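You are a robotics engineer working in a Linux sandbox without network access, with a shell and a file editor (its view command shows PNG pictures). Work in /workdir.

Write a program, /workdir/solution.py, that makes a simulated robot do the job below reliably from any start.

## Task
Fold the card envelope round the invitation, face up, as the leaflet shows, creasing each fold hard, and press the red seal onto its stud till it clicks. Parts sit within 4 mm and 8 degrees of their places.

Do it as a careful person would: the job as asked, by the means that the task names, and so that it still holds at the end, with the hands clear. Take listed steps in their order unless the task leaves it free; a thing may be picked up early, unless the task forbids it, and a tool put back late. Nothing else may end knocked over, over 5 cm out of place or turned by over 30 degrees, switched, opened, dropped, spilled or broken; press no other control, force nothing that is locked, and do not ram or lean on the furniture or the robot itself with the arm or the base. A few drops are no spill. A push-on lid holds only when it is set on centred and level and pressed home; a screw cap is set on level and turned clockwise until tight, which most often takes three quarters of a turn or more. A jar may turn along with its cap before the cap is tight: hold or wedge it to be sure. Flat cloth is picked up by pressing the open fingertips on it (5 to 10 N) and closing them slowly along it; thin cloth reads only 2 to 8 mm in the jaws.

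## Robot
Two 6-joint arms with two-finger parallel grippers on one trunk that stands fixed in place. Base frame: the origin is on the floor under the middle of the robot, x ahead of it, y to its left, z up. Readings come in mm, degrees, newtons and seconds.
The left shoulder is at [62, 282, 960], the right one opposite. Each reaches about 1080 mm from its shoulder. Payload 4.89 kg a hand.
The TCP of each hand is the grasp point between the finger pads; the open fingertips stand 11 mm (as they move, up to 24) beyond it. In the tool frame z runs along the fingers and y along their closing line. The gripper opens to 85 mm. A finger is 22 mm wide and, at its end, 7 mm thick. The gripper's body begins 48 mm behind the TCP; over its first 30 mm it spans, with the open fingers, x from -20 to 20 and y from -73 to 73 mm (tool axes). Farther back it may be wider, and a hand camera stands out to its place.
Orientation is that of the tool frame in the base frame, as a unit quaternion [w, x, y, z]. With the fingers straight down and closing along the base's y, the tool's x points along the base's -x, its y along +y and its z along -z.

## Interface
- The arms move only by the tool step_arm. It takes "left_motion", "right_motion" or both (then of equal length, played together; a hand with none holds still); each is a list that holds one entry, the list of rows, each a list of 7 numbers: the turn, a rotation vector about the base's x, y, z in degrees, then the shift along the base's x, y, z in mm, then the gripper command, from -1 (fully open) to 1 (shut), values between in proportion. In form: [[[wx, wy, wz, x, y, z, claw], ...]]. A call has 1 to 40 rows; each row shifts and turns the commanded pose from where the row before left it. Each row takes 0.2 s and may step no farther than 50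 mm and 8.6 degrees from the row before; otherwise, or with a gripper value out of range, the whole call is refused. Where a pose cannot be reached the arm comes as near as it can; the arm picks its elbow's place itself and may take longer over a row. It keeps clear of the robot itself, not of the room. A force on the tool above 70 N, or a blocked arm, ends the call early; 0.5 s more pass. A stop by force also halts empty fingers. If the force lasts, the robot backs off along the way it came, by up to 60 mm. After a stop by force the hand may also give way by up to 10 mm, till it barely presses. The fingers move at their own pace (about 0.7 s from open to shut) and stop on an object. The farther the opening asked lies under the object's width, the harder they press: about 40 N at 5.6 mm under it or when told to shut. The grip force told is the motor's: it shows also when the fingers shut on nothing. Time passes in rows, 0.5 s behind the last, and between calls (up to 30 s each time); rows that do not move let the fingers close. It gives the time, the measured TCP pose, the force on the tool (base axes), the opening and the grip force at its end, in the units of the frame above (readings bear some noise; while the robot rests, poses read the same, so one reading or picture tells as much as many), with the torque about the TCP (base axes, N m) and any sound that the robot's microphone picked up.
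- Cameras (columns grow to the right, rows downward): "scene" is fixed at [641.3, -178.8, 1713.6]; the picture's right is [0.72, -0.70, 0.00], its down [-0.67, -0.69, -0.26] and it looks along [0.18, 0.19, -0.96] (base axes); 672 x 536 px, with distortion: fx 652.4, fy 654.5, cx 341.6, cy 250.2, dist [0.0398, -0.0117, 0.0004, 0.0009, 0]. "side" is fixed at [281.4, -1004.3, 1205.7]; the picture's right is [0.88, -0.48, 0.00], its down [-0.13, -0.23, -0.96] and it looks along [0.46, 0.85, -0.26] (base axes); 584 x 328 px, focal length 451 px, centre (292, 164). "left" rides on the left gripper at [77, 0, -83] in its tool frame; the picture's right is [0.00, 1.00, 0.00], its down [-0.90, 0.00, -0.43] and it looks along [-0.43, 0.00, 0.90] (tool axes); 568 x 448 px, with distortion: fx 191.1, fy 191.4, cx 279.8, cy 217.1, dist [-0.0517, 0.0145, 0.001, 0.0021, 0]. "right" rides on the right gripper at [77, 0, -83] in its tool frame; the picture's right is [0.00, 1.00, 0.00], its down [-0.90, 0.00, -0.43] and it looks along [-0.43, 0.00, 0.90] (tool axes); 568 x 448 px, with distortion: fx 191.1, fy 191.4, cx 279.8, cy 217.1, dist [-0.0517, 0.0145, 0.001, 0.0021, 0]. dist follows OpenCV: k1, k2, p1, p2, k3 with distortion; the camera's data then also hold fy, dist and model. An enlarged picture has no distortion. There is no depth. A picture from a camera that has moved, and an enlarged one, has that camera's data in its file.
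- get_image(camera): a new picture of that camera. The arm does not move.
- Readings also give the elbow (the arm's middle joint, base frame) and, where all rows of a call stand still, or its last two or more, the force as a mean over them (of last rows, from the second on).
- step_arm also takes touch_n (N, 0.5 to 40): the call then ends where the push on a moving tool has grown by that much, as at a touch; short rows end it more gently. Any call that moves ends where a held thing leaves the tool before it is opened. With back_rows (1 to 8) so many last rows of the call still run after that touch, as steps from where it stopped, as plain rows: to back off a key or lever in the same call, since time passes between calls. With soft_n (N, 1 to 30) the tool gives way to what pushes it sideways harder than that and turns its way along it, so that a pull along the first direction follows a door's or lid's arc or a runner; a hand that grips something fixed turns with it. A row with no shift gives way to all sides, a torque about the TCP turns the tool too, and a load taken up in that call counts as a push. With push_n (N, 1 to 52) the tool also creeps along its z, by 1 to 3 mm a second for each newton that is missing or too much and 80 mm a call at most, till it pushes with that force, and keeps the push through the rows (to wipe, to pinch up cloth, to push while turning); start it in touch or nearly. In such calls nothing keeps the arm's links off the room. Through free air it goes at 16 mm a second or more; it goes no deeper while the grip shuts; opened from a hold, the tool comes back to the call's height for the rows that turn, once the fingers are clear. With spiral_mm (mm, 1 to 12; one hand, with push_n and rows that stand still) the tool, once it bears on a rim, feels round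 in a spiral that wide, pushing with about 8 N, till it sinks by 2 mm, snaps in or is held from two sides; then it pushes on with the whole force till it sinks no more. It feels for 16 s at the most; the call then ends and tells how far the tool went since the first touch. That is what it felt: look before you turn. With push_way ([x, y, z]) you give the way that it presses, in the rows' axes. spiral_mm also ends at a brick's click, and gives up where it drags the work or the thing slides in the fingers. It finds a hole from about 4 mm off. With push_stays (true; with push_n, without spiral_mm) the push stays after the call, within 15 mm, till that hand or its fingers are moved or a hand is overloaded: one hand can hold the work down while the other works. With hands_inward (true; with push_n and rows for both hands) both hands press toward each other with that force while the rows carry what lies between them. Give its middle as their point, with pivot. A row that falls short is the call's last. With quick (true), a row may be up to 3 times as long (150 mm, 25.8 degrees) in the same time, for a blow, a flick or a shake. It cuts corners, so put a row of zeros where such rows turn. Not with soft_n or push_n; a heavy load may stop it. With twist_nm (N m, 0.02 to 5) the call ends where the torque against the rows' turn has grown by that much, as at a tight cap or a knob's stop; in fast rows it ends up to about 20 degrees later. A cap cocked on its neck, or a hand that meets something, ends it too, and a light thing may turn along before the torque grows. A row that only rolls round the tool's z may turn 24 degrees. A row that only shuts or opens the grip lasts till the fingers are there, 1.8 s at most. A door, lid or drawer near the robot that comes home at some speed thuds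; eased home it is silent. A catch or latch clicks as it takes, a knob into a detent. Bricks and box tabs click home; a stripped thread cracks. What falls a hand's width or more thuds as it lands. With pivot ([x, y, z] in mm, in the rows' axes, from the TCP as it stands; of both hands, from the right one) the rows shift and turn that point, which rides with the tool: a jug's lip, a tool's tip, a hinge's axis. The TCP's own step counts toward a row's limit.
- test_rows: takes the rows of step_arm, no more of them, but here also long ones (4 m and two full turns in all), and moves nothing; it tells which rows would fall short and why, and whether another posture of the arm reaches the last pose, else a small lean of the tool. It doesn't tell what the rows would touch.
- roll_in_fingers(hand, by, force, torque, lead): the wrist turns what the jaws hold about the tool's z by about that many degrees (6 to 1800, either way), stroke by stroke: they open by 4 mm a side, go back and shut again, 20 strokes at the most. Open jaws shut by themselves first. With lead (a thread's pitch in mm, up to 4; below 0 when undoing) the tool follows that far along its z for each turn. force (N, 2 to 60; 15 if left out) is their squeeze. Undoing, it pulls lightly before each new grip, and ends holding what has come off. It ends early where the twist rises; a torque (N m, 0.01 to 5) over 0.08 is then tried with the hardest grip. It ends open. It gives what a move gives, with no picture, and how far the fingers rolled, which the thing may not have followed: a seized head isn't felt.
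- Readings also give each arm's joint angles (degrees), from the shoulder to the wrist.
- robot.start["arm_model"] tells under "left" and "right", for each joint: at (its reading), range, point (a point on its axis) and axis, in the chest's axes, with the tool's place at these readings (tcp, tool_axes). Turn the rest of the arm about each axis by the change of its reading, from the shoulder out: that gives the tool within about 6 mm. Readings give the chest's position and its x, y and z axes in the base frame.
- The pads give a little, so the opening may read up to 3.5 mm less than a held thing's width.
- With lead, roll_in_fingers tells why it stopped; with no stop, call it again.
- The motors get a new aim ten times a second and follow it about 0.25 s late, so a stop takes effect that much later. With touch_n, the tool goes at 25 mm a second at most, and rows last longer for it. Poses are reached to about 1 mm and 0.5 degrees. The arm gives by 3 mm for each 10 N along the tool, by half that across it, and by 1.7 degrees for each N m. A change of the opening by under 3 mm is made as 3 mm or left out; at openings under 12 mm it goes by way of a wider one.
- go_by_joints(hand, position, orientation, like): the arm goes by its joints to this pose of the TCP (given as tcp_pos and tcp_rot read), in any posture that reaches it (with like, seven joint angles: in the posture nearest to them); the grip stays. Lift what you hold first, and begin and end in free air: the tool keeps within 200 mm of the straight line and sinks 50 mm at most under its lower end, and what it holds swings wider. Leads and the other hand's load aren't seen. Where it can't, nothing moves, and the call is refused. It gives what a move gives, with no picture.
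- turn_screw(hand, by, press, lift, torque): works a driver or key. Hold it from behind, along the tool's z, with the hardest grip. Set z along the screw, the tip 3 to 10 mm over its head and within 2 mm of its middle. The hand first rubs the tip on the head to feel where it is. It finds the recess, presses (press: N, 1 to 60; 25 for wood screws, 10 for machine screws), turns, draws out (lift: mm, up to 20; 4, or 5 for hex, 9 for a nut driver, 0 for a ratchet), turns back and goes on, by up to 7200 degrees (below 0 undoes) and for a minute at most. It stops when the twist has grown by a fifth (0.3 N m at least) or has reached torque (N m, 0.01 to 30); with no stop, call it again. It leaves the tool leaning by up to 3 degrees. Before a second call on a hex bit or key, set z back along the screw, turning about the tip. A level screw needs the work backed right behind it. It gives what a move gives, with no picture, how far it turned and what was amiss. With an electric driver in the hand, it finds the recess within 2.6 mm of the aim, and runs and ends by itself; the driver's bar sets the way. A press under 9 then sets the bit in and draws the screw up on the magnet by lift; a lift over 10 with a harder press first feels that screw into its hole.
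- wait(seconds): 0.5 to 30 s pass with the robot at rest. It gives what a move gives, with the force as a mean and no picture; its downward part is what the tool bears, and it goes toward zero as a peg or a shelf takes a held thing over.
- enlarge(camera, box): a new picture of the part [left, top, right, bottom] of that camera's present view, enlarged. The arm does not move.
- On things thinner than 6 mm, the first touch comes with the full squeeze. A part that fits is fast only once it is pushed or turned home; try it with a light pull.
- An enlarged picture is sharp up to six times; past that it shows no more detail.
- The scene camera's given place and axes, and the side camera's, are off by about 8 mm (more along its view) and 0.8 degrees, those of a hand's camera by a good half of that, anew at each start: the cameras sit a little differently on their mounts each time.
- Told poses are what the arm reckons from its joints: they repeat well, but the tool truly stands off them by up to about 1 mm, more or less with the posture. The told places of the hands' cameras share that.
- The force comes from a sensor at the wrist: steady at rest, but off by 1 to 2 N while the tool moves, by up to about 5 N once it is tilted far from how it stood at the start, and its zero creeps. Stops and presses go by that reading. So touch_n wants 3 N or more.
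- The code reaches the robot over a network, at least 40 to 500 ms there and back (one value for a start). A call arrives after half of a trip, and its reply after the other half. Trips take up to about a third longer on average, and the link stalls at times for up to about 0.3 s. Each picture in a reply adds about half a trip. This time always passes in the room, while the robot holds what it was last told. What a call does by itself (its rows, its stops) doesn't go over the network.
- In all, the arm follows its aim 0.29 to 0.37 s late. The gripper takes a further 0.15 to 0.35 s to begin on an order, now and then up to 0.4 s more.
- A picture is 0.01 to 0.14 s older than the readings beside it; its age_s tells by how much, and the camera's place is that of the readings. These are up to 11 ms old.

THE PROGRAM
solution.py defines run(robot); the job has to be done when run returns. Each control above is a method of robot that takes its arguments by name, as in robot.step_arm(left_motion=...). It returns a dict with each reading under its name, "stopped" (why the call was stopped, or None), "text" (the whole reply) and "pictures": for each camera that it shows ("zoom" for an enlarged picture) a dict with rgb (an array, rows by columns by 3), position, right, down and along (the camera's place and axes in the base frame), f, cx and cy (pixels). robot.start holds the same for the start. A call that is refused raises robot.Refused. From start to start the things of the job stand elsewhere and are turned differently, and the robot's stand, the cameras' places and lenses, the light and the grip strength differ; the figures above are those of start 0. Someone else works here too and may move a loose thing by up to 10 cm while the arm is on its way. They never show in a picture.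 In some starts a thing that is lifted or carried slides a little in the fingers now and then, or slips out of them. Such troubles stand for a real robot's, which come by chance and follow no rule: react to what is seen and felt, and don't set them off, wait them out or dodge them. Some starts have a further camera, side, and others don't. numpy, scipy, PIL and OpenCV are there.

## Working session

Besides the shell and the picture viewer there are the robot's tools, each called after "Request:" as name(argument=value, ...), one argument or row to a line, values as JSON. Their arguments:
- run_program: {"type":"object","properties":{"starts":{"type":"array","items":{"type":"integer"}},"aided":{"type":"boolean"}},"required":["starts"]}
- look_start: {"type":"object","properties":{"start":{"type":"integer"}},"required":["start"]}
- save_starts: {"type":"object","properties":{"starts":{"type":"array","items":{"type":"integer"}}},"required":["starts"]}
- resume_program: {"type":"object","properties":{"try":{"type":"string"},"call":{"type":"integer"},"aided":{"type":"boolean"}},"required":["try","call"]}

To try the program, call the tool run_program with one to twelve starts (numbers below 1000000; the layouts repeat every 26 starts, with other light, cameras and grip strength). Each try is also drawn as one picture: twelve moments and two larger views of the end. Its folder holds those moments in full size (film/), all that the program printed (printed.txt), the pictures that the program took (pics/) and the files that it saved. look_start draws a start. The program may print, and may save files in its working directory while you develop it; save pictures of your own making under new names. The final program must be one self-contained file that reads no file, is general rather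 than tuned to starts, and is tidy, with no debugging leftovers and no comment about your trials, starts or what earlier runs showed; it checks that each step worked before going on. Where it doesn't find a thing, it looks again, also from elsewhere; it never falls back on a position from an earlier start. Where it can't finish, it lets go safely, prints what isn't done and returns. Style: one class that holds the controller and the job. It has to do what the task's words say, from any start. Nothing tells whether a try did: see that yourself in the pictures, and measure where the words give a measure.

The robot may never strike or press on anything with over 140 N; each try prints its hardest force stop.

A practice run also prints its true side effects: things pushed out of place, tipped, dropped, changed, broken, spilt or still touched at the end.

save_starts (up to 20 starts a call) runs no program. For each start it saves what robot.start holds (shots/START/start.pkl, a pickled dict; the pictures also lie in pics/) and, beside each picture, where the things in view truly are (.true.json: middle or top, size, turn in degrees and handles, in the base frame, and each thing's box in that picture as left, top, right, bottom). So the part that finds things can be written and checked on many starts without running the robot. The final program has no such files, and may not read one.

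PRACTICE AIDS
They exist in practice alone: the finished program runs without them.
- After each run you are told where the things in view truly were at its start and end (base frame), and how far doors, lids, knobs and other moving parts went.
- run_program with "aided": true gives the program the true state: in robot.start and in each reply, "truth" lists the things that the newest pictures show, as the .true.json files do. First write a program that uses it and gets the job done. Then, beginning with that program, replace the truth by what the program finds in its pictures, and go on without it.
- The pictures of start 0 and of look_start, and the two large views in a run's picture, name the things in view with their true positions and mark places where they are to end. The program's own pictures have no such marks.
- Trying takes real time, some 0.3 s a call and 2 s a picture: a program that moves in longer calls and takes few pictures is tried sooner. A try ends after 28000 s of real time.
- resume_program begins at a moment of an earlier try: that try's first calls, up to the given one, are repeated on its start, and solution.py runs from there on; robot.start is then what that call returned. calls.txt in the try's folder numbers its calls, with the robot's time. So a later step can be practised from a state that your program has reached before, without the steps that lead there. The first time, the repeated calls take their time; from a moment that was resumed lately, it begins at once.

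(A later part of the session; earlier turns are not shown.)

View /workdir/view/a.png

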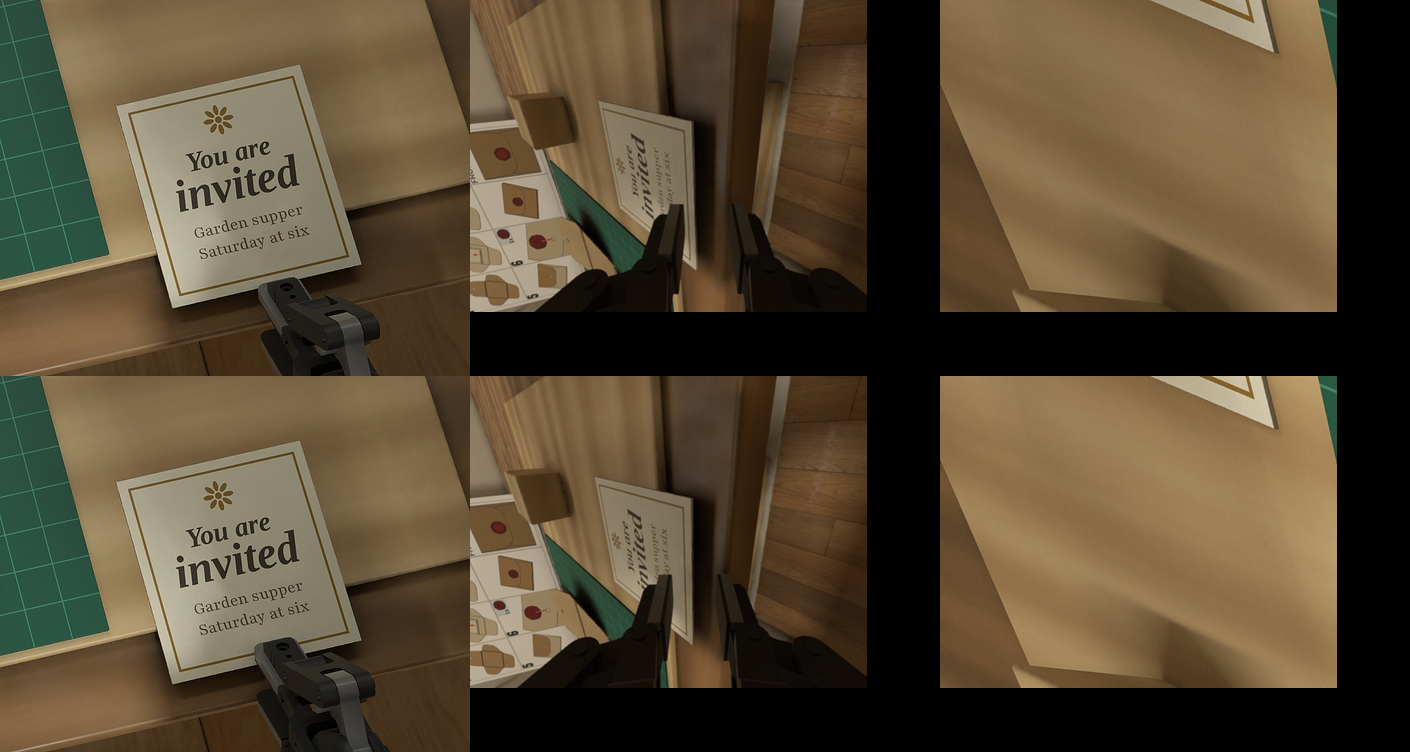

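```bash
cd /workdir && ls && cat main.py
```

```text
dev.py
e1.py
e2.py
e3.py
e4.py
e5.py
e6.py
e7.py
e8.py
e9.py
g1.py
kin.py
lib.py
lib2.py
main.py
main_v1.py
main_v2.py
main_v2x.py
main_v3.py
mk.sh
mont.py
off.py
outline.py
pics
runs
shots
solution.py
start0
summ.py
t1.py
t2.py
t3.py
t4.py
t5.py
tab.py
v1.py
v2.py
v3.py
v30.py
v31.py
v32.py
v33.py
view
"""Fold a card envelope round an invitation and snap the seal onto its stud.

Lengths are in mm, angles in degrees, forces in N. A frame is (x, y, z, yaw) in the base frame.
The envelope's frame lies on the mat under the middle panel, x toward the flap with the hole.
A stance is (azimuth, lean, yaw): the fingers lean from straight down toward the azimuth.
"""
import cv2
import numpy as np
from numpy.lib.stride_tricks import sliding_window_view
from scipy.optimize import least_squares
from scipy.spatial.transform import Rotation

HANDS = ("left", "right")
OTHER = {"left": "right", "right": "left"}
DOWN = np.diag([-1.0, 1.0, -1.0])
UP = np.array([0.0, 0.0, 1.0])

# The parts. A flap's shape lists (distance from the fold, half width).
MAT_SIZE = (295.0, 335.0)
BOARD_DEPTH = 350.0
PANEL_THICK = 1.3
CARD_HALF = (54.0, 50.0)
CARD_THICK = 1.6
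STAND_HEIGHT = 38.0
SEAL_WIDTH, SEAL_HEIGHT = 33.0, 11.0
SEAL_HANG = 18.4
STUD = (5.0, 0.0, 6.5)
SIDE_SHAPE = [(0, 59.2), (38, 42), (44, 38), (50, 31.5), (54, 24), (56, 15)]
FLAPS = {
    "left": dict(azimuth=90, hinge=59, height=2.7, rest=19.8, shape=SIDE_SHAPE),
    "right": dict(azimuth=-90, hinge=59, height=2.7, rest=19.8, shape=SIDE_SHAPE),
    "long": dict(azimuth=180, hinge=63, height=3.3, rest=13.6,
                 shape=[(0, 58.3), (68, 50.2), (77, 47), (84, 41.5), (89, 34.5), (92.3, 25)]),
    "top": dict(azimuth=0, hinge=63, height=4.0, rest=14.6,
                shape=[(0, 58.5), (54, 54.2), (62, 51.7), (70, 47), (75, 41), (79, 31), (80, 22)]),
}

# How each flap is folded. The lower finger follows keys of (flap angle, distance from the fold,
# place along it) while the other hand pins the envelope. The flap then hides the spot `covers`.
FOLDS = {
    "left": dict(hand="left", stance=(-65, 40, 25), jaws=24,
                 keys=[(14, 47, 4), (50, 46, 4), (130, 40, 2), (165, 26, 0)],
                 pin=(0, -32, 3), pin_stance=(65, 40, -25), crease_stance=(-65, 40, 25), covers=(0, 14)),
    "right": dict(hand="right", stance=(60, 40, -30), jaws=24,
                  keys=[(14, 47, -4), (50, 46, -4), (130, 40, -2), (165, 26, 0)],
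                  pin=(0, 44, 5), pin_stance=(-65, 40, 25), crease_stance=(65, 40, -25), covers=(0, -14)),
    "long": dict(hand="right", stance=(15, 45, 105), jaws=24,
                 keys=[(9, 84, 24), (45, 83, 24), (130, 77, 26), (168, 60, 28)],
                 pin=(48, 42, 5), pin_stance=(-80, 40, 10), crease_stance=(15, 45, 105), covers=(-30, 0)),
    "top": dict(hand="left", stance=(-65, 55, 25), jaws=60,
                keys=[(9, 62, 49), (35, 58, 42), (110, 56, 42), (165, 50, 32)],
                pin=(-48, -30, 6), pin_stance=(65, 40, -25), crease_stance=(-55, 35, 35), covers=(42, 0)),
}
CREASE_FORCE = 40
PIN_FORCE = 12
DRAG_FORCE, DRAG_LAG = 8, 1.8
SNAP_FORCE = 50
ATTEMPTS = 4

# Where the seal feels for the stud: first well aside, on the stud's top, then from the aim outward.
SEAL_PROBES = [(4.0, 0.0)] + sorted(((1.7 * i, 1.7 * k) for i in range(-1, 2) for k in range(-2, 3)),
                                    key=lambda offset: np.hypot(1.2 * offset[0], offset[1]))

# Fingertip places in the envelope's frame, with their stances.
STANDBY = {"left": ((-40, 195, 150), (-50, 20, 20)), "right": ((-80, -290, 170), (50, 25, -10))}
OVERHEAD = ((40, 40, 130), (-20, 17, 0))
SURVEY = {
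    "left": [((0, 20, 190), (-20, 10, -90)), ((-110, 40, 160), (0, 35, 100)), ((-10, 110, 150), (-60, 35, 15))],
    "right": [((-90, -40, 170), (30, 30, -90)), ((-120, -20, 160), (0, 35, 100)), ((-10, -110, 150), (60, 35, -15))],
}

# What tells a part from its background: weights of log R, G, B, the least step of their sum
# across the part's edge, and the colour channel in which that edge is sharpest.
LOOKS = {"envelope": ((1.5, -1.0, -0.5), 0.7, 0), "card": ((0.0, 0.0, 1.0), 0.25, 2)}
SEAL_HUE = (1.0, -2.0, 1.0)
BRASS_HUE = (0.0, 1.0, -1.0)

# Expected errors of a camera's given pose: shift, then turn.
MOUNT_SPREAD = {"scene": [8, 8, 15, 0.6, 0.6, 0.6], "left": [4, 4, 6, 0.35, 0.35, 0.35],
                "right": [4, 4, 6, 0.35, 0.35, 0.35]}
POSTURE_SPREAD = [0.6, 0.6, 0.6, 0.12, 0.12, 0.12]


class EnvelopeJob:
    """The arm controller, the vision and the steps of the job. A failed check raises RuntimeError."""

    def __init__(self, robot):
        self.robot = robot
        self.state = robot.start
        self.jaws = {hand: min(85.0, robot.start[hand + "_opening"]) for hand in HANDS}
        self.loaded = set()
        self.clicked = False
        self.trim = {name: np.zeros(6) for name in robot.start["pictures"]}
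        self.lenses = {name: self.make_view(name, picture) for name, picture in robot.start["pictures"].items()}
        self.home = None
        self.env = None
        self.mat = None
        self.stand = None
        self.open_flaps = {name: flap["rest"] for name, flap in FLAPS.items()}
        self.rims = {name: self.segments(self.mirrored(flap["shape"])) for name, flap in FLAPS.items()}
        self.folded = []
        self.least_brown = None

    # ---------------------------------------------------------------- geometry

    @staticmethod
    def turn(degrees):
        return Rotation.from_euler("z", degrees, degrees=True).as_matrix()

    def place(self, points, frame=None):
        """Points of a frame (the envelope's by default) in the base frame."""
        frame = self.env if frame is None else frame
        return np.asarray(points, float) @ self.turn(frame[3]).T + frame[:3]

    def local(self, points, frame=None):
        frame = self.env if frame is None else frame
        return (np.asarray(points, float) - frame[:3]) @ self.turn(frame[3])

    @staticmethod
    def agree(frame, other, distance, angle):
        return np.linalg.norm(frame[:2] - other[:2]) < distance and abs(frame[3] - other[3]) < angle

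    def compose(self, angles):
        """Tool orientation from (tilt about x, tilt about y, yaw)."""
        return Rotation.from_rotvec([angles[0], angles[1], 0], degrees=True).as_matrix() @ self.turn(angles[2]) @ DOWN

    def decompose(self, rot):
        axis = np.cross(-UP, rot[:, 2])
        sine = np.linalg.norm(axis) + 1e-12
        tilt = axis[:2] / sine * np.degrees(np.arctan2(sine, -rot[2, 2]))
        rest = self.compose([*tilt, 0]) @ DOWN
        rest = rest.T @ rot @ DOWN
        return np.r_[tilt, np.degrees(np.arctan2(rest[1, 0], rest[0, 0]))]

    def orient(self, stance, frame=None):
        azimuth, lean, yaw = stance
        heading = (self.env if frame is None else frame)[3]
        return self.compose([*(self.turn(azimuth + heading) @ [0, -lean, 0])[:2], yaw + heading])

    @staticmethod
    def reach(jaws):
        """How far the fingertips stand beyond the TCP at this opening."""
        return float(np.interp(jaws, [0, 20, 40, 60, 85], [23.5, 22.6, 20.8, 17.6, 11]))

    def tip_at(self, point, stance, frame=None, jaws=0):
        """The TCP pose that puts the middle of the fingertips at a point of a frame."""
        rot = self.orient(stance, frame)
        return self.place(point, frame) - self.reach(jaws) * rot[:, 2], rot

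    @staticmethod
    def mirrored(half):
        """A flap's corners from those of its left half."""
        return np.vstack([np.multiply(half, [1.0, -1.0]), half[::-1]])

    @staticmethod
    def segments(corners, length=4.0):
        """Cut a line into short pieces. Outlines run with the part on their left, seen from above."""
        pieces = []
        for a, b in zip(corners[:-1], corners[1:]):
            points = np.linspace(a, b, max(1, round(np.linalg.norm(np.subtract(b, a)) / length)) + 1)
            pieces += zip(points[:-1], points[1:])
        return np.array(pieces)

    # ---------------------------------------------------------------- arms

    def pose(self, hand):
        w, x, y, z = self.state[hand + "_tcp_rot"]
        return np.array(self.state[hand + "_tcp_pos"], float), Rotation.from_quat([x, y, z, w]).as_matrix()

    def send(self, hand, rows, **options):
        """Play rows of (turn, shift) with the present jaw opening; tell whether a touch ended them."""
        claw = 1 - 2 * self.jaws[hand] / 85
        rows = [[*map(float, row), float(claw)] for row in rows]
        for first in range(0, len(rows), 40):
            self.state = self.robot.step_arm(**{hand + "_motion": [rows[first:first + 40]]}, **options)
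            text, stopped = self.state["text"], self.state["stopped"]
            self.clicked |= any(line.startswith("heard") and ("snap" in line or "click" in line)
                                for line in text.splitlines())
            if "out of reach" in text:
                raise RuntimeError(f"the {hand} hand cannot reach its place")
            if stopped and "touch_n" in options and "as was asked" in stopped:
                return True
            if stopped:
                raise RuntimeError(f"the {hand} hand was stopped: {stopped}")
        return False

    def move(self, hand, *poses, step=45.0, jaws=None, **options):
        """Go through TCP poses in straight lines and come to rest."""
        if hand in self.loaded:
            self.lift(hand)
        if jaws is not None:
            self.jaws[hand] = jaws
        position, rot = self.pose(hand)
        rows = []
        for goal, goal_rot in poses:
            a, b = self.decompose(rot), self.decompose(goal_rot)
            count = int(max(np.linalg.norm(goal - position) / step,
                            (np.linalg.norm((b - a)[:2]) + abs(b - a)[2]) / 8)) + 1
            for angles in np.linspace(a, b, count + 1)[1:]:
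                new = self.compose(angles)
                rows.append([*Rotation.from_matrix(new @ rot.T).as_rotvec(degrees=True), *(goal - position) / count])
                rot = new
            position = goal
        return self.send(hand, rows + [[0] * 6], **options)

    def settle(self, hand, pose):
        """Take out what is left of a move's error."""
        for _ in range(3):
            if np.linalg.norm(self.pose(hand)[0] - pose[0]) > 0.4:
                self.move(hand, pose, step=8)

    def lift(self, hand, height=45.0):
        self.loaded.discard(hand)
        self.send(hand, [[0, 0, 0, 0, 0, height / 5]] * 5)

    def grip(self, hand, jaws):
        self.jaws[hand] = jaws
        self.send(hand, [[0] * 6])
        return self.state[hand + "_opening"]

    def holds(self, hand):
        return self.jaws[hand] == 0 and self.state[hand + "_opening"] > 0.6

    def push(self, hand, force, rows=([0] * 6,) * 5, **options):
        self.loaded.add(hand)
        self.send(hand, rows, push_n=force, push_way=[0, 0, -1], **options)

    def press(self, hand, force, **options):
        """Push down from where the hand is until the force is there."""
        for _ in range(4):
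            self.push(hand, force, **options)
            if self.state[hand + "_wrist_force"][2] > 0.9 * force - 2:
                return
        raise RuntimeError(f"the {hand} hand meets nothing to press on")

    def hover(self, hand, point, stance, height=30.0, jaws=0, frame=None):
        self.move(hand, self.tip_at(np.add(point, height * UP), stance, frame, jaws), jaws=jaws)

    def press_at(self, hand, point, stance, force, jaws=0, frame=None, **options):
        """Press the fingertips on a point of a frame."""
        self.hover(hand, point, stance, jaws=jaws, frame=frame)
        self.move(hand, self.tip_at(np.add(point, 7 * UP), stance, frame, jaws), step=12)
        self.press(hand, force, **options)

    def drag(self, hand, frame, goal):
        """Slide the pressing fingertips, and what they press on, from one frame to another."""
        position, twist = self.pose(hand)[0], goal[3] - frame[3]
        shift = (self.place(self.local(position, frame), goal) - position)[:2]
        shift *= 1 + DRAG_LAG / max(np.linalg.norm(shift), 1)
        count = int(max(np.linalg.norm(shift) / 2.5, abs(twist) / 1.5)) + 2
        self.push(hand, DRAG_FORCE, [np.r_[0, 0, twist, shift, 0] / count] * count + [[0] * 6] * 2)

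    def go_standby(self, *hands):
        for hand in hands:
            if hand in self.loaded:
                self.lift(hand)
            position, rot = self.pose(hand)
            position[2] = max(position[2], self.home[2] + 110)
            self.move(hand, (position, rot), self.tip_at(*STANDBY[hand], self.home))

    # ---------------------------------------------------------------- cameras

    def make_view(self, name, picture):
        """A picture with its camera, whose pose is held in the frame of what carries it."""
        origin, mount = self.pose(name) if name in HANDS else (np.zeros(3), np.eye(3))
        axes = np.array([picture["right"], picture["down"], picture["along"]], float)
        smooth = cv2.GaussianBlur(picture["rgb"].astype(np.float32), (0, 0), 0.8)
        return dict(name=name, origin=origin, mount=mount, eye=(picture["position"] - origin) @ mount,
                    axes=axes @ mount, f=picture["f"], centre=np.array([picture["cx"], picture["cy"]]),
                    rgb=smooth, log=np.log(smooth + 4))

    def camera(self, view, extra=0.0):
        """Place and axes of a view's camera, corrected by the calibration."""
        trim = self.trim[view["name"]] + extra
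        axes = view["axes"] @ Rotation.from_rotvec(trim[3:], degrees=True).as_matrix().T
        return view["origin"] + view["mount"] @ (view["eye"] + trim[:3]), axes @ view["mount"].T

    def project(self, view, points, extra=0.0):
        """Pixels of points, and how many mm a pixel spans there."""
        eye, axes = self.camera(view, extra)
        seen = (points - eye) @ axes.T
        scale = np.maximum(seen[..., 2], 1.0) / view["f"]
        return view["centre"] + seen[..., :2] / scale[..., None], scale

    def rays(self, view, pixels):
        eye, axes = self.camera(view)
        return eye, ((pixels - view["centre"]) / view["f"]) @ axes[:2] + axes[2]

    def on_level(self, view, pixels, height):
        eye, rays = self.rays(view, pixels)
        return eye + rays * ((height - eye[2]) / np.minimum(rays[..., 2:], -1e-3))

    @staticmethod
    def sample(image, pixels):
        return cv2.remap(image, pixels.astype(np.float32), None, cv2.INTER_LINEAR,
                         borderMode=cv2.BORDER_CONSTANT, borderValue=np.nan)

    def look(self, name, point=None, radius=0.0):
        """An enlarged picture of what lies round a point, or of the camera's whole view."""
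        lens = dict(self.lenses[name])
        if name in HANDS:
            lens["origin"], lens["mount"] = self.pose(name)
        size = np.array(lens["rgb"].shape[1::-1])
        low, high = np.zeros(2), size
        if point is not None:
            ring = [self.turn(angle) @ [radius, 0, 0] for angle in range(0, 360, 20)]
< truncated lines 351-667 >
...105 else (side * 75, 45, -side * 105)
        self.press_at(OTHER[hand], (0, side * 53.5, PANEL_THICK), (-side * 85, 22, side * 5), PIN_FORCE,
                      push_stays=True)
        self.press_at(hand, spot + self.turn(stance[0]) @ [10, 0, 0], stance, DRAG_FORCE, jaws=45)
        for frame, goal in zip((card, *goals), goals):
            self.drag(hand, frame, goal)
        self.go_standby(hand, OTHER[hand])

    def recover_card(self, card):
        """Bring a dropped invitation a step nearer to the board's near edge, or scoop it up there."""
        x, y = CARD_HALF[0] - BOARD_DEPTH / 2 - 16, self.local(card[:3], self.mat)[1]
        edge = np.r_[self.place((x, -MAT_SIZE[0] / 2 - 80, 0), self.mat), self.mat[3]]
        if np.linalg.norm(card[4:]) > 12:
            sweep = [self.tip_at((far, 0, z), (0, 20, 0), np.r_[card[:3], self.mat[3]])
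                     for far, z in ((90, 60), (90, -6), (-60, -6))]
            self.move("right", *sweep, step=12, jaws=0)
        elif not self.agree(card, edge, 10, 15):
            self.slide_card(card, np.r_[self.place((x + 30, y, 0), self.mat), card[3]], edge)
        else:
            self.press_at("right", (-50, 0, 3), (0, 45, 90), DRAG_FORCE, jaws=24, frame=card)
            self.drag("right", card, np.r_[self.place((9, 0, 0), card), card[3]])
            self.loaded.discard("right")
            self.take_card(card, -22, 41)

    def insert_card(self):
        for _ in range(6):
            if self.holds("right"):
                self.lay_card()
            card = self.find_card()
            x, y, z = self.local(card[:3])
            if self.agree(card, self.env, 2.2, 4):
                view = self.inspect()[0]
                self.least_brown = (self.brownness(view, (42, 0)) + self.brownness(view, (85, 0))) / 2
                return
            self.go_standby("left")
            if abs(x) < 75 and abs(y) < 105:
                self.slide_card(card, self.env)
            elif z < STAND_HEIGHT - 3 or np.linalg.norm(card[4:]) > 6:
                self.recover_card(card)
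            elif self.stand is None or self.agree(card, self.stand, 5, 8):
                self.stand = card if self.stand is None else self.stand
                self.pick_card(card)
            else:
                self.slide_card(card, self.stand)
        raise RuntimeError("the invitation does not lie in the middle of the panel")

    # ---------------------------------------------------------------- the flaps

    def fold_path(self, name):
        """TCP poses in which the lower finger just touches the back of the flap as it turns over."""
        flap, fold = FLAPS[name], FOLDS[name]
        rot, keys, shape = self.orient(fold["stance"]), np.array(fold["keys"], float), np.array(flap["shape"])
        lower = -np.sign(rot[2, 1])
        finger = np.array([(x, lower * y, -back) for back in range(45) for x in np.linspace(-11, 11, 12)
                           for y in (0, min(7, 4 + 0.75 * back))]) @ rot.T
        from_tcp = rot @ [0, lower * fold["jaws"] / 2, self.reach(fold["jaws"]) + 0.7]
        outward, along, _ = self.turn(self.env[3] + flap["azimuth"]).T
        hinge = self.env[:3] + flap["hinge"] * outward + flap["height"] * UP
        poses = []
        for angle in np.linspace(keys[0, 0], keys[-1, 0], 20):
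            out, aside = (np.interp(angle, keys[:, 0], keys[:, k]) for k in (1, 2))
            cos, sin = np.cos(np.radians(angle)), np.sin(np.radians(angle))
            radial, face = cos * outward + sin * UP, cos * UP - sin * outward
            half_width = np.interp(out + finger @ radial, *shape.T, right=0)
            behind = finger[np.abs(aside + finger @ along) < half_width]
            tip = hinge + out * radial + aside * along - (flap["height"] + (behind @ face).max()) * face
            tip[2] = max(tip[2], self.env[2] + 2 - finger[:, 2].min())
            poses.append((tip - from_tcp, rot))
        return poses

    def fold(self, name):
        flap, fold = FLAPS[name], FOLDS[name]
        hand, helper = fold["hand"], OTHER[fold["hand"]]
        back = self.turn(self.env[3] + fold["stance"][0]) @ [-24, 0, 0]
        self.go_standby("left")
        start, rot = self.fold_path(name)[0]
        self.move(hand, (start + back + 110 * UP, rot), (start + back + 50 * UP, rot), jaws=fold["jaws"])
        self.hover(helper, fold["pin"], fold["pin_stance"], 70)
        self.hover(helper, fold["pin"], fold["pin_stance"])
        if self.track(hand, helper, "scene")[1] > 10:
            raise RuntimeError("the envelope has moved")
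        self.press_at(helper, fold["pin"], fold["pin_stance"], PIN_FORCE, push_stays=True)
        if self.track(hand, helper, "scene")[1] > 6:
            raise RuntimeError("the envelope has moved")

        path = self.fold_path(name)
        self.move(hand, (path[0][0] + back, rot), step=12)
        self.open_flaps.pop(name, None)
        self.move(hand, *path, step=8)
        self.grip(hand, 0)
        position = self.pose(hand)[0]
        position[2] = self.tip_at((0, 0, 12), fold["stance"])[0][2]
        self.move(hand, (position, rot), step=8)
        self.press(hand, CREASE_FORCE)
        self.go_standby(helper)
        for along in (-33, 0, 33):
            spot = self.turn(flap["azimuth"]) @ [flap["hinge"] - 13, along, 2 * flap["height"]]
            self.press_at(hand, spot, fold["crease_stance"], CREASE_FORCE)
        self.go_standby(hand)

        self.folded.append(name)
        if self.brownness(self.inspect()[0], fold["covers"]) < self.least_brown:
            self.folded.pop()
            raise RuntimeError(f"the {name} flap does not lie on the invitation")

    def brownness(self, view, spot):
        """What tells the brown envelope from the white invitation, at a spot of the envelope's frame."""
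        line = np.arange(-6.0, 7.0)
        patch = np.stack([*np.meshgrid(line + spot[0], line + spot[1]), np.full((13, 13), 6.0)], -1)
        return np.median(self.sample(view["log"] @ np.float32([1, 0, -1]), self.project(view, self.place(patch))[0]))

    # ---------------------------------------------------------------- the seal

    def red_patches(self, view):
        return self.blobs(view["log"] @ np.float32(SEAL_HUE) > 0.35)

    def see_seal(self, name, near, radius):
        """The seal's middle as one camera sees it on the level of a point near it, or None."""
        view = self.look(name, near, radius)
        found = []
        for hull in self.red_patches(view):
            moments = cv2.moments((self.on_level(view, hull, near[2]) - near)[:, :2].astype(np.float32))
            if 0.6 < moments["m00"] / (np.pi * SEAL_WIDTH ** 2 / 4) < 2.2:
                middle = near + np.array([moments["m10"], moments["m01"], 0]) / moments["m00"]
                x, y, _ = self.local(middle, self.home)
                if -260 < x < 165 and abs(y) < 480:
                    found.append(middle)
        return min(found, key=lambda middle: np.linalg.norm(middle - near), default=None)

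    def find_seal(self):
        near = self.place((-20, 200, SEAL_HEIGHT / 2 - 2), self.home)
        for name in ("scene", "left", "right"):
            seal = self.see_seal(name, near, 330)
            if seal is not None:
                return seal
        raise RuntimeError("the seal is not in sight")

    def pick_seal(self):
        """Look at the seal from straight above, feel for what it lies on and take it by its rim."""
        self.go_standby("right", "left")
        seal, rot = self.find_seal(), self.orient((0, 0, -90))
        for height in (90, 55):
            self.move("left", (seal + height * UP - self.lenses["left"]["eye"][0] * rot[:, 0], rot), jaws=55)
            seal = self.see_seal("left", seal, 70)
            if seal is None:
                raise RuntimeError("the seal has moved")
        self.move("left", (seal + 55 * UP, rot), (seal + 35 * UP, rot), step=15)
        if not self.move("left", (seal, rot), step=2, touch_n=4):
            raise RuntimeError("nothing was felt beside the seal")
        seal[2] = self.pose("left")[0][2] - self.reach(55) + SEAL_HEIGHT / 2
        self.move("left", (seal + (SEAL_HANG + 1.5) * UP, rot), step=4)
        now = self.see_seal("left", seal, 45)
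        if now is None or np.linalg.norm(now - seal) > 6:
            raise RuntimeError("the seal has moved")
        self.settle("left", (now + SEAL_HANG * UP, rot))
        if abs(self.grip("left", 0) - SEAL_WIDTH) > 4:
            raise RuntimeError("the jaws missed the seal")

    def see_stud(self):
        """The middle of the top flap's hole, which shows brass and a dark gap, seen from the left hand."""
        view = self.look("left", self.place(STUD), 25)
        line = np.arange(-10, 10.1, 0.2)
        grid = self.place(np.stack([*np.meshgrid(line, line), np.zeros((len(line),) * 2)], -1) + STUD)
        colour = self.sample(view["log"], self.project(view, grid)[0])
        colour -= np.median(colour, (0, 1))
        brass = colour @ BRASS_HUE > 0.3
        if 10 < brass.sum() * 0.2 ** 2 < 130:
            close = np.linalg.norm(grid - grid[brass].mean(0), axis=-1) < 6
            hole = np.zeros(brass.shape, np.uint8)
            for hull in self.blobs(close & (brass | (colour[..., 0] < -0.4)))[:1]:
                return grid[cv2.fillConvexPoly(hole, np.int32(hull), 1) > 0].mean(0)
        raise RuntimeError("the stud does not show in the flap's hole")

    def held_seal(self):
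        """The held seal's middle: its height from its lower edge in the right camera, its place from the left."""
        if not self.holds("left"):
            raise RuntimeError("the seal has left the hand")
        middle = self.pose("left")[0] - SEAL_HANG * UP
        view = self.look("right", middle, 40)
        for hull in self.red_patches(view)[:1]:
            eye, rays = self.rays(view, hull)
            to_rim = np.linalg.norm((middle - eye)[:2]) - 0.45 * SEAL_WIDTH
            bottom = eye[2] + to_rim * (rays[:, 2] / np.linalg.norm(rays[:, :2], axis=1)).min()
            middle[2] += np.clip(bottom + SEAL_HEIGHT / 2 - middle[2], -6, 6)
        middle = self.see_seal("left", middle, 45)
        if middle is None:
            raise RuntimeError("the seal is not in the hand")
        return middle

    def feel_stud(self, aim, rot):
        """Set the seal down lightly round the aim until it sinks lower, as the stud enters its socket."""
        def probe(offset):
            pose = (aim + self.turn(self.env[3]) @ [*offset, 0], rot)
            if "left" in self.loaded:
                self.lift("left", 7)
            self.move("left", pose, step=5)
            self.settle("left", pose)
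            self.press("left", 6)
            if not self.holds("left"):
                raise RuntimeError("the seal has left the hand")
            return self.pose("left")[0][2]

        heights = []
        for offset in SEAL_PROBES:
            heights.append(probe(offset))
            if self.clicked or heights[-1] < max(heights) - 0.55:
                return
            if heights[-1] > min(heights) + 0.55:
                break
        probe(SEAL_PROBES[int(np.argmin(heights))])

    def set_seal(self):
        """Hold the top flap down, bring the seal onto the stud and press it until it clicks."""
        if not self.holds("left"):
            self.pick_seal()
        stance = (0, 0, -90)
        rot, position = self.orient(stance), self.pose("left")[0]
        beside = self.place(np.add(STUD, (0, 70, 60)))
        self.move("left", (np.r_[position[:2], beside[2]], rot), (beside, rot), step=20)
        pin, pin_stance = (48, -46, 8), (75, 55, -15)
        self.hover("right", pin, pin_stance, 60)
        self.track("left", "right", "scene")
        self.press_at("right", pin, pin_stance, PIN_FORCE, push_stays=True)
        self.track("left", "right", "scene")
        rot = self.orient(stance)
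        self.move("left", (self.place(np.add(STUD, (0, 4, 66))), rot), step=20)
        stud = self.see_stud()
        self.clicked = False
        self.feel_stud(self.pose("left")[0] + stud - self.held_seal() + (SEAL_HEIGHT / 2 + 7.5) * UP, rot)
        for force in (15, 22, 28):
            if not self.clicked:
                self.press("left", force)
        self.push("left", 2)
        self.grip("left", 50)
        if not self.clicked:
            self.press_at("left", self.local(stud) + (SEAL_HEIGHT + 3) * UP, stance, SNAP_FORCE)
        self.go_standby("left", "right")
        if not self.clicked:
            raise RuntimeError("the seal did not click")

    def finish(self):
        """Slide the envelope back to where it lay, see that the seal sits on it and draw the hands back."""
        for _ in range(3):
            self.inspect()
            if self.agree(self.env, self.home, 3, 4):
                break
            self.hover("left", STUD, (0, 0, 0), 70, jaws=60)
            self.press_at("left", STUD, (0, 0, 0), DRAG_FORCE, jaws=60)
            self.drag("left", self.env, self.home)
        self.inspect()
        seal = self.see_seal("left", self.place(STUD) + 7.5 * UP, 60)
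        if seal is None or np.linalg.norm((self.local(seal) - STUD)[:2]) > 4:
            raise RuntimeError("the seal does not sit on the stud")
        self.go_standby("left")

    # ---------------------------------------------------------------- the job

    def steps(self):
        return [("find the envelope", self.survey), ("lay the invitation in", self.insert_card),
                *((f"fold the {name} flap", lambda name=name: self.fold(name)) for name in FOLDS),
                ("press the seal on", self.set_seal), ("check the sealed envelope", self.finish)]

    def attempt(self, title, action):
        try:
            action()
            return True
        except (RuntimeError, self.robot.Refused) as trouble:
            print(f"{title}: {trouble}")
            return False

    def clear_hands(self):
        for hand in HANDS if self.home is not None else ():
            self.attempt("draw back", lambda: self.go_standby(hand))

    def let_go(self, hand):
        """Lower what a hand holds until it touches, and leave it there."""
        position, rot = self.pose(hand)
        self.move(hand, (np.r_[position[:2], self.home[2]], rot), step=4, touch_n=4)
        self.grip(hand, 50)
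        self.lift(hand, 80)

    def run(self):
        steps = self.steps()
        for number, (title, step) in enumerate(steps):
            for _ in range(ATTEMPTS):
                if self.attempt(title, step):
                    break
                self.clear_hands()
            else:
                for hand in filter(self.holds, HANDS):
                    self.attempt("let go", lambda: self.let_go(hand))
                print("Not done: " + ", ".join(title for title, _ in steps[number:]))
                return
        print("The envelope is folded and sealed.")


def run(robot):
    EnvelopeJob(robot).run()
```

```bash
cd /workdir && cat dev.py mk.sh
```

```text
# ======== dev wrapper
import pickle, time, traceback
from PIL import Image
np.set_printoptions(precision=1, suppress=True, linewidth=200)
VERBOSE = True
class Spy:
    def __init__(s, robot):
        s.r = robot; s.start = robot.start; s.Refused = robot.Refused; s.T = {}; s.Tt = {}; s.n = 0; s.calls = 0; s.take(robot.start); s.last = ''
    def take(s, o):
        tr = o.get('truth', [])
        for t in tr if isinstance(tr, list) else tr.get('things', []): s.T[t['name']] = t; s.Tt[t['name']] = s.calls
        ex = ' | '.join(l for l in o['text'].split('\n') if not l.startswith(('time_s', 'left_', 'right_', 'chest', 'left joints', 'right joints')) and 'times; it has' not in l and l.strip() and l != 'taken' and not l.startswith(('hardest', 'stops so')))
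        if ex and s.calls and ex != s.last: log(f'   >> [{s.calls}]', ex[:260])
        s.last = ex; s.o = o
        return o
    def __getattr__(s, n):
        def f(**k):
            s.calls += 1
            return s.take(getattr(s.r, n)(**k))
        return f
LOG = []
def log(*a):
    LOG.append(' '.join(str(x) for x in a)); open('log.txt', 'a').write(LOG[-1] + '\n')
class Dev(EnvelopeJob):
    def truth(s, n):
        t = s.robot.T.get(n)
        return np.r_[t['centre'], t['yaw'] + 90] if t else np.full(4, np.nan)
    def flaps(s):
        return ' '.join(f"{n.split()[2][:2]}{t['now']:.0f}" for n, t in sorted(s.robot.T.items()) if 'flap' in n)
    def note(s, *a): log(f'[{s.robot.calls}]', *a)
    def look(s, name, point=None, radius=0.):
        v = super().look(name, point, radius); s.robot.n += 1; v['id'] = f'z{s.robot.n:03d}_c{s.robot.calls}_{name}'
        Image.fromarray(s.state['pictures']['zoom']['rgb']).save(v['id'] + '.jpg', quality=95, subsampling=0)
        pickle.dump(dict(view={k: x for k, x in v.items() if k not in ('rgb', 'log')}, T=s.robot.T, trim=s.trim, env=s.env, home=s.home, open=s.open_flaps, folded=s.folded, poses={h: s.pose(h) for h in HANDS}), open(v['id'] + '.pk', 'wb'))
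        return v
    def fit(s, views, part, shape, guess, spread, *a, **k):
        t0 = time.process_time(); v, hits = super().fit(views, part, shape, guess, spread, *a, **k)
        if part == 'envelope': x = f"err {v[:4]-s.truth('card envelope')+[0,0,1,0]} ang {v[4:]} true {s.flaps()}"
        else: x = f"true {s.truth('thick invitation')}"
        s.note('fit', part, ','.join(w['id'][1:4] + w['name'][0] for w in views), v[:4], x, 'hits', np.round(hits.mean(1) * 100).astype(int), '%.2f' % hits.any(0).mean(), '%.1fs' % (time.process_time() - t0))
        return v, hits
    def send(s, hand, rows, **o):
        r = super().send(hand, rows, **o); F = np.array(s.state[hand + '_wrist_force'])
        if 'push_n' in o or r or np.linalg.norm(F) > 5:
            s.note(hand, 'push' if 'push_n' in o else 'touch' if r else 'FORCE', o.get('push_n', ''), 'tcp', s.local(s.pose(hand)[0]), 'F', F)
        return r
    def grip(s, hand, jaws):
        r = super().grip(hand, jaws); s.note(hand, 'grip', jaws, r, s.state[hand + '_finger_force']); return r
    def find_card(s):
        r = super().find_card(); t = s.robot.T.get('thick invitation', {}); s.note('card offset', np.r_[s.local(r[:3]), r[3] - s.env[3], r[4:]], 'true', s.local(s.truth('thick invitation')[:3]), s.truth('thick invitation')[3] - s.truth('card envelope')[3], 'tilt', t.get('tilt'), s.flaps()); return r
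    def brownness(s, view, spot):
        r = super().brownness(view, spot)
        s.note('brown %.2f' % r, spot, s.flaps(), 'card', s.truth('thick invitation') - s.truth('card envelope'), 'drift', s.env - s.home)
        return r
    def see_seal(s, name, near, radius):
        r = super().see_seal(name, near, radius); s.note('seal', s.robot.n, name, r, 'true', s.truth('red seal')[:3], s.robot.T.get('red seal', {}).get('tilt')); return r
    def see_stud(s):
        r = super().see_stud(); s.note('stud', s.robot.n, s.local(r), r, 'true', s.place(STUD, s.truth('card envelope') - [0, 0, 1, 0])); return r
    def held_seal(s):
        r = super().held_seal(); s.note('held seal', r - s.pose('left')[0]); return r
    def steps(s):
        def wrap(title, f):
            def g():
                s.note('=====', title, 't=%.0f' % s.state['time_s'])
                pickle.dump({k: v for k, v in s.__dict__.items() if k in ('trim', 'env', 'home', 'open_flaps', 'folded', 'jaws', 'least_brown', 'mat', 'stand')}, open(f'state{s.robot.calls}.pk', 'wb'))
                try: f()
                except RuntimeError as e: s.note('!!!!', e); raise
            return title, g
        return [wrap(*x) for x in super().steps()][FIRST:LAST]
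class Drop(Dev):
    """opens the jaws once, part of the way along the carry"""
    dropped = False
    def lay_card(s):
        if DROP is not None and not s.dropped:
            s.dropped = True
            y = DROP[int(s.robot.start['left_tcp_pos'][0] * 10) % len(DROP)] if isinstance(DROP, list) else DROP
            P, R = s.pose('right'); here = s.local(P); dx, turn = DROP_X, DROP_TURN
            goal = s.place((here[0] + dx, y, here[2] - 8 * (y + 245) / 245))
            s.move('right', (goal, s.turn(turn) @ R), step=20); s.grip('right', 70)
            s.move('right', (goal + [-40, 0, 30], R)); s.grip('right', 0); s.note('DROPPED at', y)
            s.go_standby('right'); s.look('scene', s.place((0, -120, 0)), 250)
            t = s.robot.T.get('thick invitation')
            if t: s.note('lies', s.local(t['centre']), t['yaw'] + 90 - s.env[3], 'tilt', t['tilt'], s.flaps())
        super().lay_card()
    sealdrops = None
    def pick_seal(s):
        super().pick_seal()
        if s.sealdrops is None: s.sealdrops = list(SEALDROP)
        if s.sealdrops:
            x, y = s.sealdrops.pop(0); P, R = s.pose('left'); goal = s.place((x, y, 66.5))
            s.move('left', (np.r_[P[:2], goal[2]], R), (goal, R), step=20); s.grip('left', 50); s.grip('left', 0); s.note('SEAL DROPPED', x, y)
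            s.go_standby('left'); s.look('scene', s.env[:3], 200); t = s.robot.T.get('red seal')
            if t: s.note('lies', s.local(t['centre']), 'tilt', t['tilt'])
            try: s.pick_seal()
            except RuntimeError as e: s.note('!!!!', e); raise
def run(robot):
    if RESUME:
        start = dict(robot.wait(seconds=0.5)); start['pictures'] = {c: robot.get_image(camera=c)['pictures'][c] for c in ('scene', 'left', 'right')}
    spy = Spy(robot)
    if RESUME: spy.start = start
    job = Drop(spy)
    if RESUME: job.__dict__.update(pickle.load(open(RESUME, 'rb')))
    job.run()
#!/bin/bash
# usage: mk.sh "python settings"
cat main.py dev.py > solution.py
echo "FIRST, LAST, RESUME, DROP, DROP_X, DROP_TURN = 0, 8, None, None, 15, 0" >> solution.py
echo "SEALDROP = []" >> solution.py
echo "$1" >> solution.py
python3 -c "import solution"
```

```bash
cd /workdir && sed -n 345,520p main.py
```

```text
        groups += [([k for k, owner in enumerate(owners) if owner == name], MOUNT_SPREAD[name]) for name in mounts]
        share = np.array([[k in members for members, _ in groups] for k in range(len(views))], float)
        scale = np.concatenate([spread, *(widths for _, widths in groups)])
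        eyes = [self.camera(view)[0] for view in views]

        def unpack(x):
            x = x * scale
            return guess + x[:count], share @ x[count:].reshape(-1, 6)

        def misses(x, found):
            values, extras = unpack(x)
            out = []
            for view, eye, extra, (pieces, pixels, normals) in zip(views, eyes, extras, found):
                expected, size = self.project(view, shape(values, eye)[pieces].mean(1), extra)
                out.append(((pixels - expected) * normals).sum(1) * size)
            return out

        def cost(x, found, soft):
            miss = np.concatenate(misses(x, found))
            return np.r_[np.sign(miss) * np.sqrt(np.log1p((miss / soft) ** 2)) * soft / 0.7, x]

        x = np.zeros(len(scale))
        for span in spans:
            values, extras = unpack(x)
            found = [self.edges(view, shape(values, eye), part, span, extra)
                     for view, eye, extra in zip(views, eyes, extras)]
            x = least_squares(cost, x, args=(found, max(0.5, span / 4)), max_nfev=8).x
        values = unpack(x)[0]
        hits = np.zeros((len(views), len(shape(values, eyes[0]))), bool)
        for row, (pieces, _, _), miss in zip(hits, found, misses(x, found)):
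            row[pieces[np.abs(miss) < 1.2]] = True
        for name, trim in zip(mounts[::-1], (x * scale)[count:].reshape(-1, 6)[::-1]):
            self.trim[name] = self.trim[name] + trim
        return values, hits

    def search(self, views, part, corners, around, half, turns):
        """The frame near a given one in which a flat polygon best matches the part's colour."""
        pitch = 2.5
        line = np.arange(-half, half + 1, pitch)
        grid = np.stack([*np.meshgrid(line, line), np.zeros((len(line),) * 2)], -1)
        layers = []
        for view in views:
            layer = self.sample(view["log"] @ np.float32(LOOKS[part][0]), self.project(view, self.place(grid, around))[0])
            known = np.isfinite(layer)
            layers.append(np.where(known, layer - np.median(layer[known]), 0) if known.any() else np.zeros_like(layer))
        evidence = np.mean(layers, 0).astype(np.float32)
        radius = int(np.linalg.norm(corners[:, :2], axis=1).max() / pitch) + 6
        results = []
        for angle in turns:
            body = np.zeros((2 * radius + 1,) * 2, np.float32)
            cv2.fillPoly(body, [np.int32(np.round((corners @ self.turn(angle).T)[:, :2] / pitch + radius))], 1.0)
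            response = cv2.filter2D(evidence, -1, body - cv2.GaussianBlur(body, (0, 0), 2.5),
                                    borderType=cv2.BORDER_REPLICATE)
            _, score, _, (column, row) = cv2.minMaxLoc(response)
            results.append((score, *self.place(grid[row, column], around), around[3] + angle))
        return np.array(max(results)[1:])

    @staticmethod
    def blobs(mask):
        """Pixels of the filled patches of a mask, the largest first."""
        mask = cv2.morphologyEx(mask.astype(np.uint8), cv2.MORPH_OPEN, np.ones((3, 3)))
        count, labels = cv2.connectedComponents(cv2.dilate(mask, np.ones((7, 7))))
        patches = [cv2.convexHull(cv2.findNonZero(mask * (labels == k)))[:, 0].astype(np.float32)
                   for k in range(1, count)]
        return sorted(patches, key=cv2.contourArea, reverse=True)

    # ---------------------------------------------------------------- finding the envelope

    def envelope_outline(self, frame, angles, eye):
        """Edges of the open flaps at these angles, and of the folds made, as seen from an eye."""
        parts = []
        for name, angle in zip(self.open_flaps, angles):
            flap = FLAPS[name]
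            cos, sin = np.cos(np.radians(angle)), np.sin(np.radians(angle))
            out, along, under = self.rims[name][..., 0], self.rims[name][..., 1], flap["height"] - PANEL_THICK
            points = np.stack([flap["hinge"] + out * cos + under * sin, along,
                               flap["height"] + out * sin - under * cos], -1)
            parts.append(points @ self.turn(flap["azimuth"]).T)
        for name in self.folded:
            flap = FLAPS[name]
            outside = (self.local(eye, frame) @ self.turn(flap["azimuth"]))[0] > flap["hinge"]
            height = 0.5 if outside else 2 * flap["height"]
            along = np.arange(-52.0, 52.0, 4.0)[:, None] + [0, 4]
            points = np.stack([np.full_like(along, flap["hinge"]), along, np.full_like(along, height)], -1)
            parts.append(points @ self.turn(flap["azimuth"]).T)
        return self.place(np.vstack(parts), frame)

    def fit_envelope(self, views, guess, spans=(8, 4, 2), height_spread=0.01, flap_spread=1.0, calibrate=False):
        """The envelope's frame, the angles of its open flaps and the pieces of its edge found."""
        angles = list(self.open_flaps.values())
        values, hits = self.fit(views, "envelope", lambda v, eye: self.envelope_outline(v[:4], v[4:], eye),
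                                np.r_[guess, angles], [30, 30, height_spread, 10] + [flap_spread] * len(angles),
                                spans, calibrate)
        return values[:4], dict(zip(self.open_flaps, values[4:])), hits

    def search_envelope(self, views, around):
        corners = []
        for name in ("top", "left", "long", "right"):
            flap = FLAPS[name]
            rim = self.mirrored(flap["shape"] if name in self.open_flaps else flap["shape"][:1])
            rim = rim * [0.96, 1] + [flap["hinge"], 0]
            corners.append(np.c_[rim, np.zeros(len(rim))] @ self.turn(flap["azimuth"]).T)
        raised = np.r_[8 * UP, 0]
        return self.search(views, "envelope", np.vstack(corners), around + raised, 260, range(-45, 46, 5)) - raised

    def find_mat(self, view):
        """The frame of the green mat; its known size gives its distance."""
        red, green, blue = np.moveaxis(view["log"], -1, 0)
        eye = self.camera(view)[0]
        for hull in self.blobs((green - red > 0.25) & (green > blue))[:3]:
            flat = self.on_level(view, hull, eye[2] - 1000)
            middle, sides, angle = cv2.minAreaRect(flat[:, :2].astype(np.float32))
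            ratios = np.array(MAT_SIZE) / np.maximum(sorted(sides), 1)
            if abs(ratios[0] / ratios[1] - 1) < 0.04 and ratios[0] < 2.5:
                centre = eye + (np.r_[middle, eye[2] - 1000] - eye) * ratios.mean()
                return np.r_[centre, (angle + 45) % 90 - 45]
        return None

    def first_sight(self):
        """A view of the mat and the envelope's rough frame; the hands draw back if they hide the mat."""
        for _ in range(3):
            for name in sorted(self.lenses, key=lambda camera: camera != "scene"):
                view = self.look(name)
                mat = self.find_mat(view)
                if mat is not None:
                    return view, self.search_envelope([view], mat)
            for hand in HANDS:
                position, rot = self.pose(hand)
                self.move(hand, (position + [-70, 0, 30], rot), jaws=85)
        raise RuntimeError("the mat is not in sight")

    def survey(self):
        """Calibrate the cameras on the open envelope and feel for the height of the mat."""
        self.trim = {name: np.zeros(6) for name in self.trim}
        sight, self.env = self.first_sight()
        self.home = self.env
        self.go_standby(*HANDS)
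        views = [self.look("scene", self.env[:3], 210)]
        for hand in ("right", "left"):
            for point, stance in SURVEY[hand]:
                self.move(hand, self.tip_at(point, stance), jaws=85)
                views.append(self.look(hand, self.env[:3], 200))
            self.go_standby(hand)
        self.env, _, hits = self.fit_envelope(views, self.env, (45, 25, 12, 6, 3, 2), 25, calibrate=True)
        if hits.mean(1).min() < 0.3:
            raise RuntimeError("the views of the envelope do not agree")
        spot, stance = (-115, 105, 0), (-65, 40, 25)
        self.hover("left", spot, stance, 40)
        self.move("left", self.tip_at(np.add(spot, 12 * UP), stance), step=12)
        self.press("left", 10)
        self.env[2] = self.pose("left")[0][2] - 20.8
        self.trim = {name: np.zeros(6) for name in self.trim}
        self.env = self.fit_envelope(views, self.env, (25, 12, 6, 3, 2), calibrate=True)[0]
        self.home, self.mat = self.env.copy(), self.find_mat(sight)
        self.go_standby("left")

    def track(self, *cameras):
        """Measure the envelope's frame again; give the views and how far it has moved."""
        before = self.env
        views = [self.look(name, before[:3], 175 if self.open_flaps else 110) for name in cameras]
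        frame, _, hits = self.fit_envelope(views, before)
        if hits.any(0).mean() < 0.55:
            views = [self.look(name, self.home[:3], 300) for name in {"scene", *cameras}]
            frame, _, hits = self.fit_envelope(views, self.search_envelope(views, self.home), (16, 8, 4, 2))
            if hits.any(0).mean() < 0.35:
                raise RuntimeError("the envelope is not in sight")
        self.env = frame
        return views, np.linalg.norm(frame[:2] - before[:2]) + abs(frame[3] - before[3])

    def inspect(self):
        """Measure the envelope from above with the hands out of the way; give the view from above."""
        self.go_standby("right")
        for _ in range(3):
            self.move("left", self.tip_at(*OVERHEAD))
            views, moved = self.track("left", "scene")
            if moved < 20:
```

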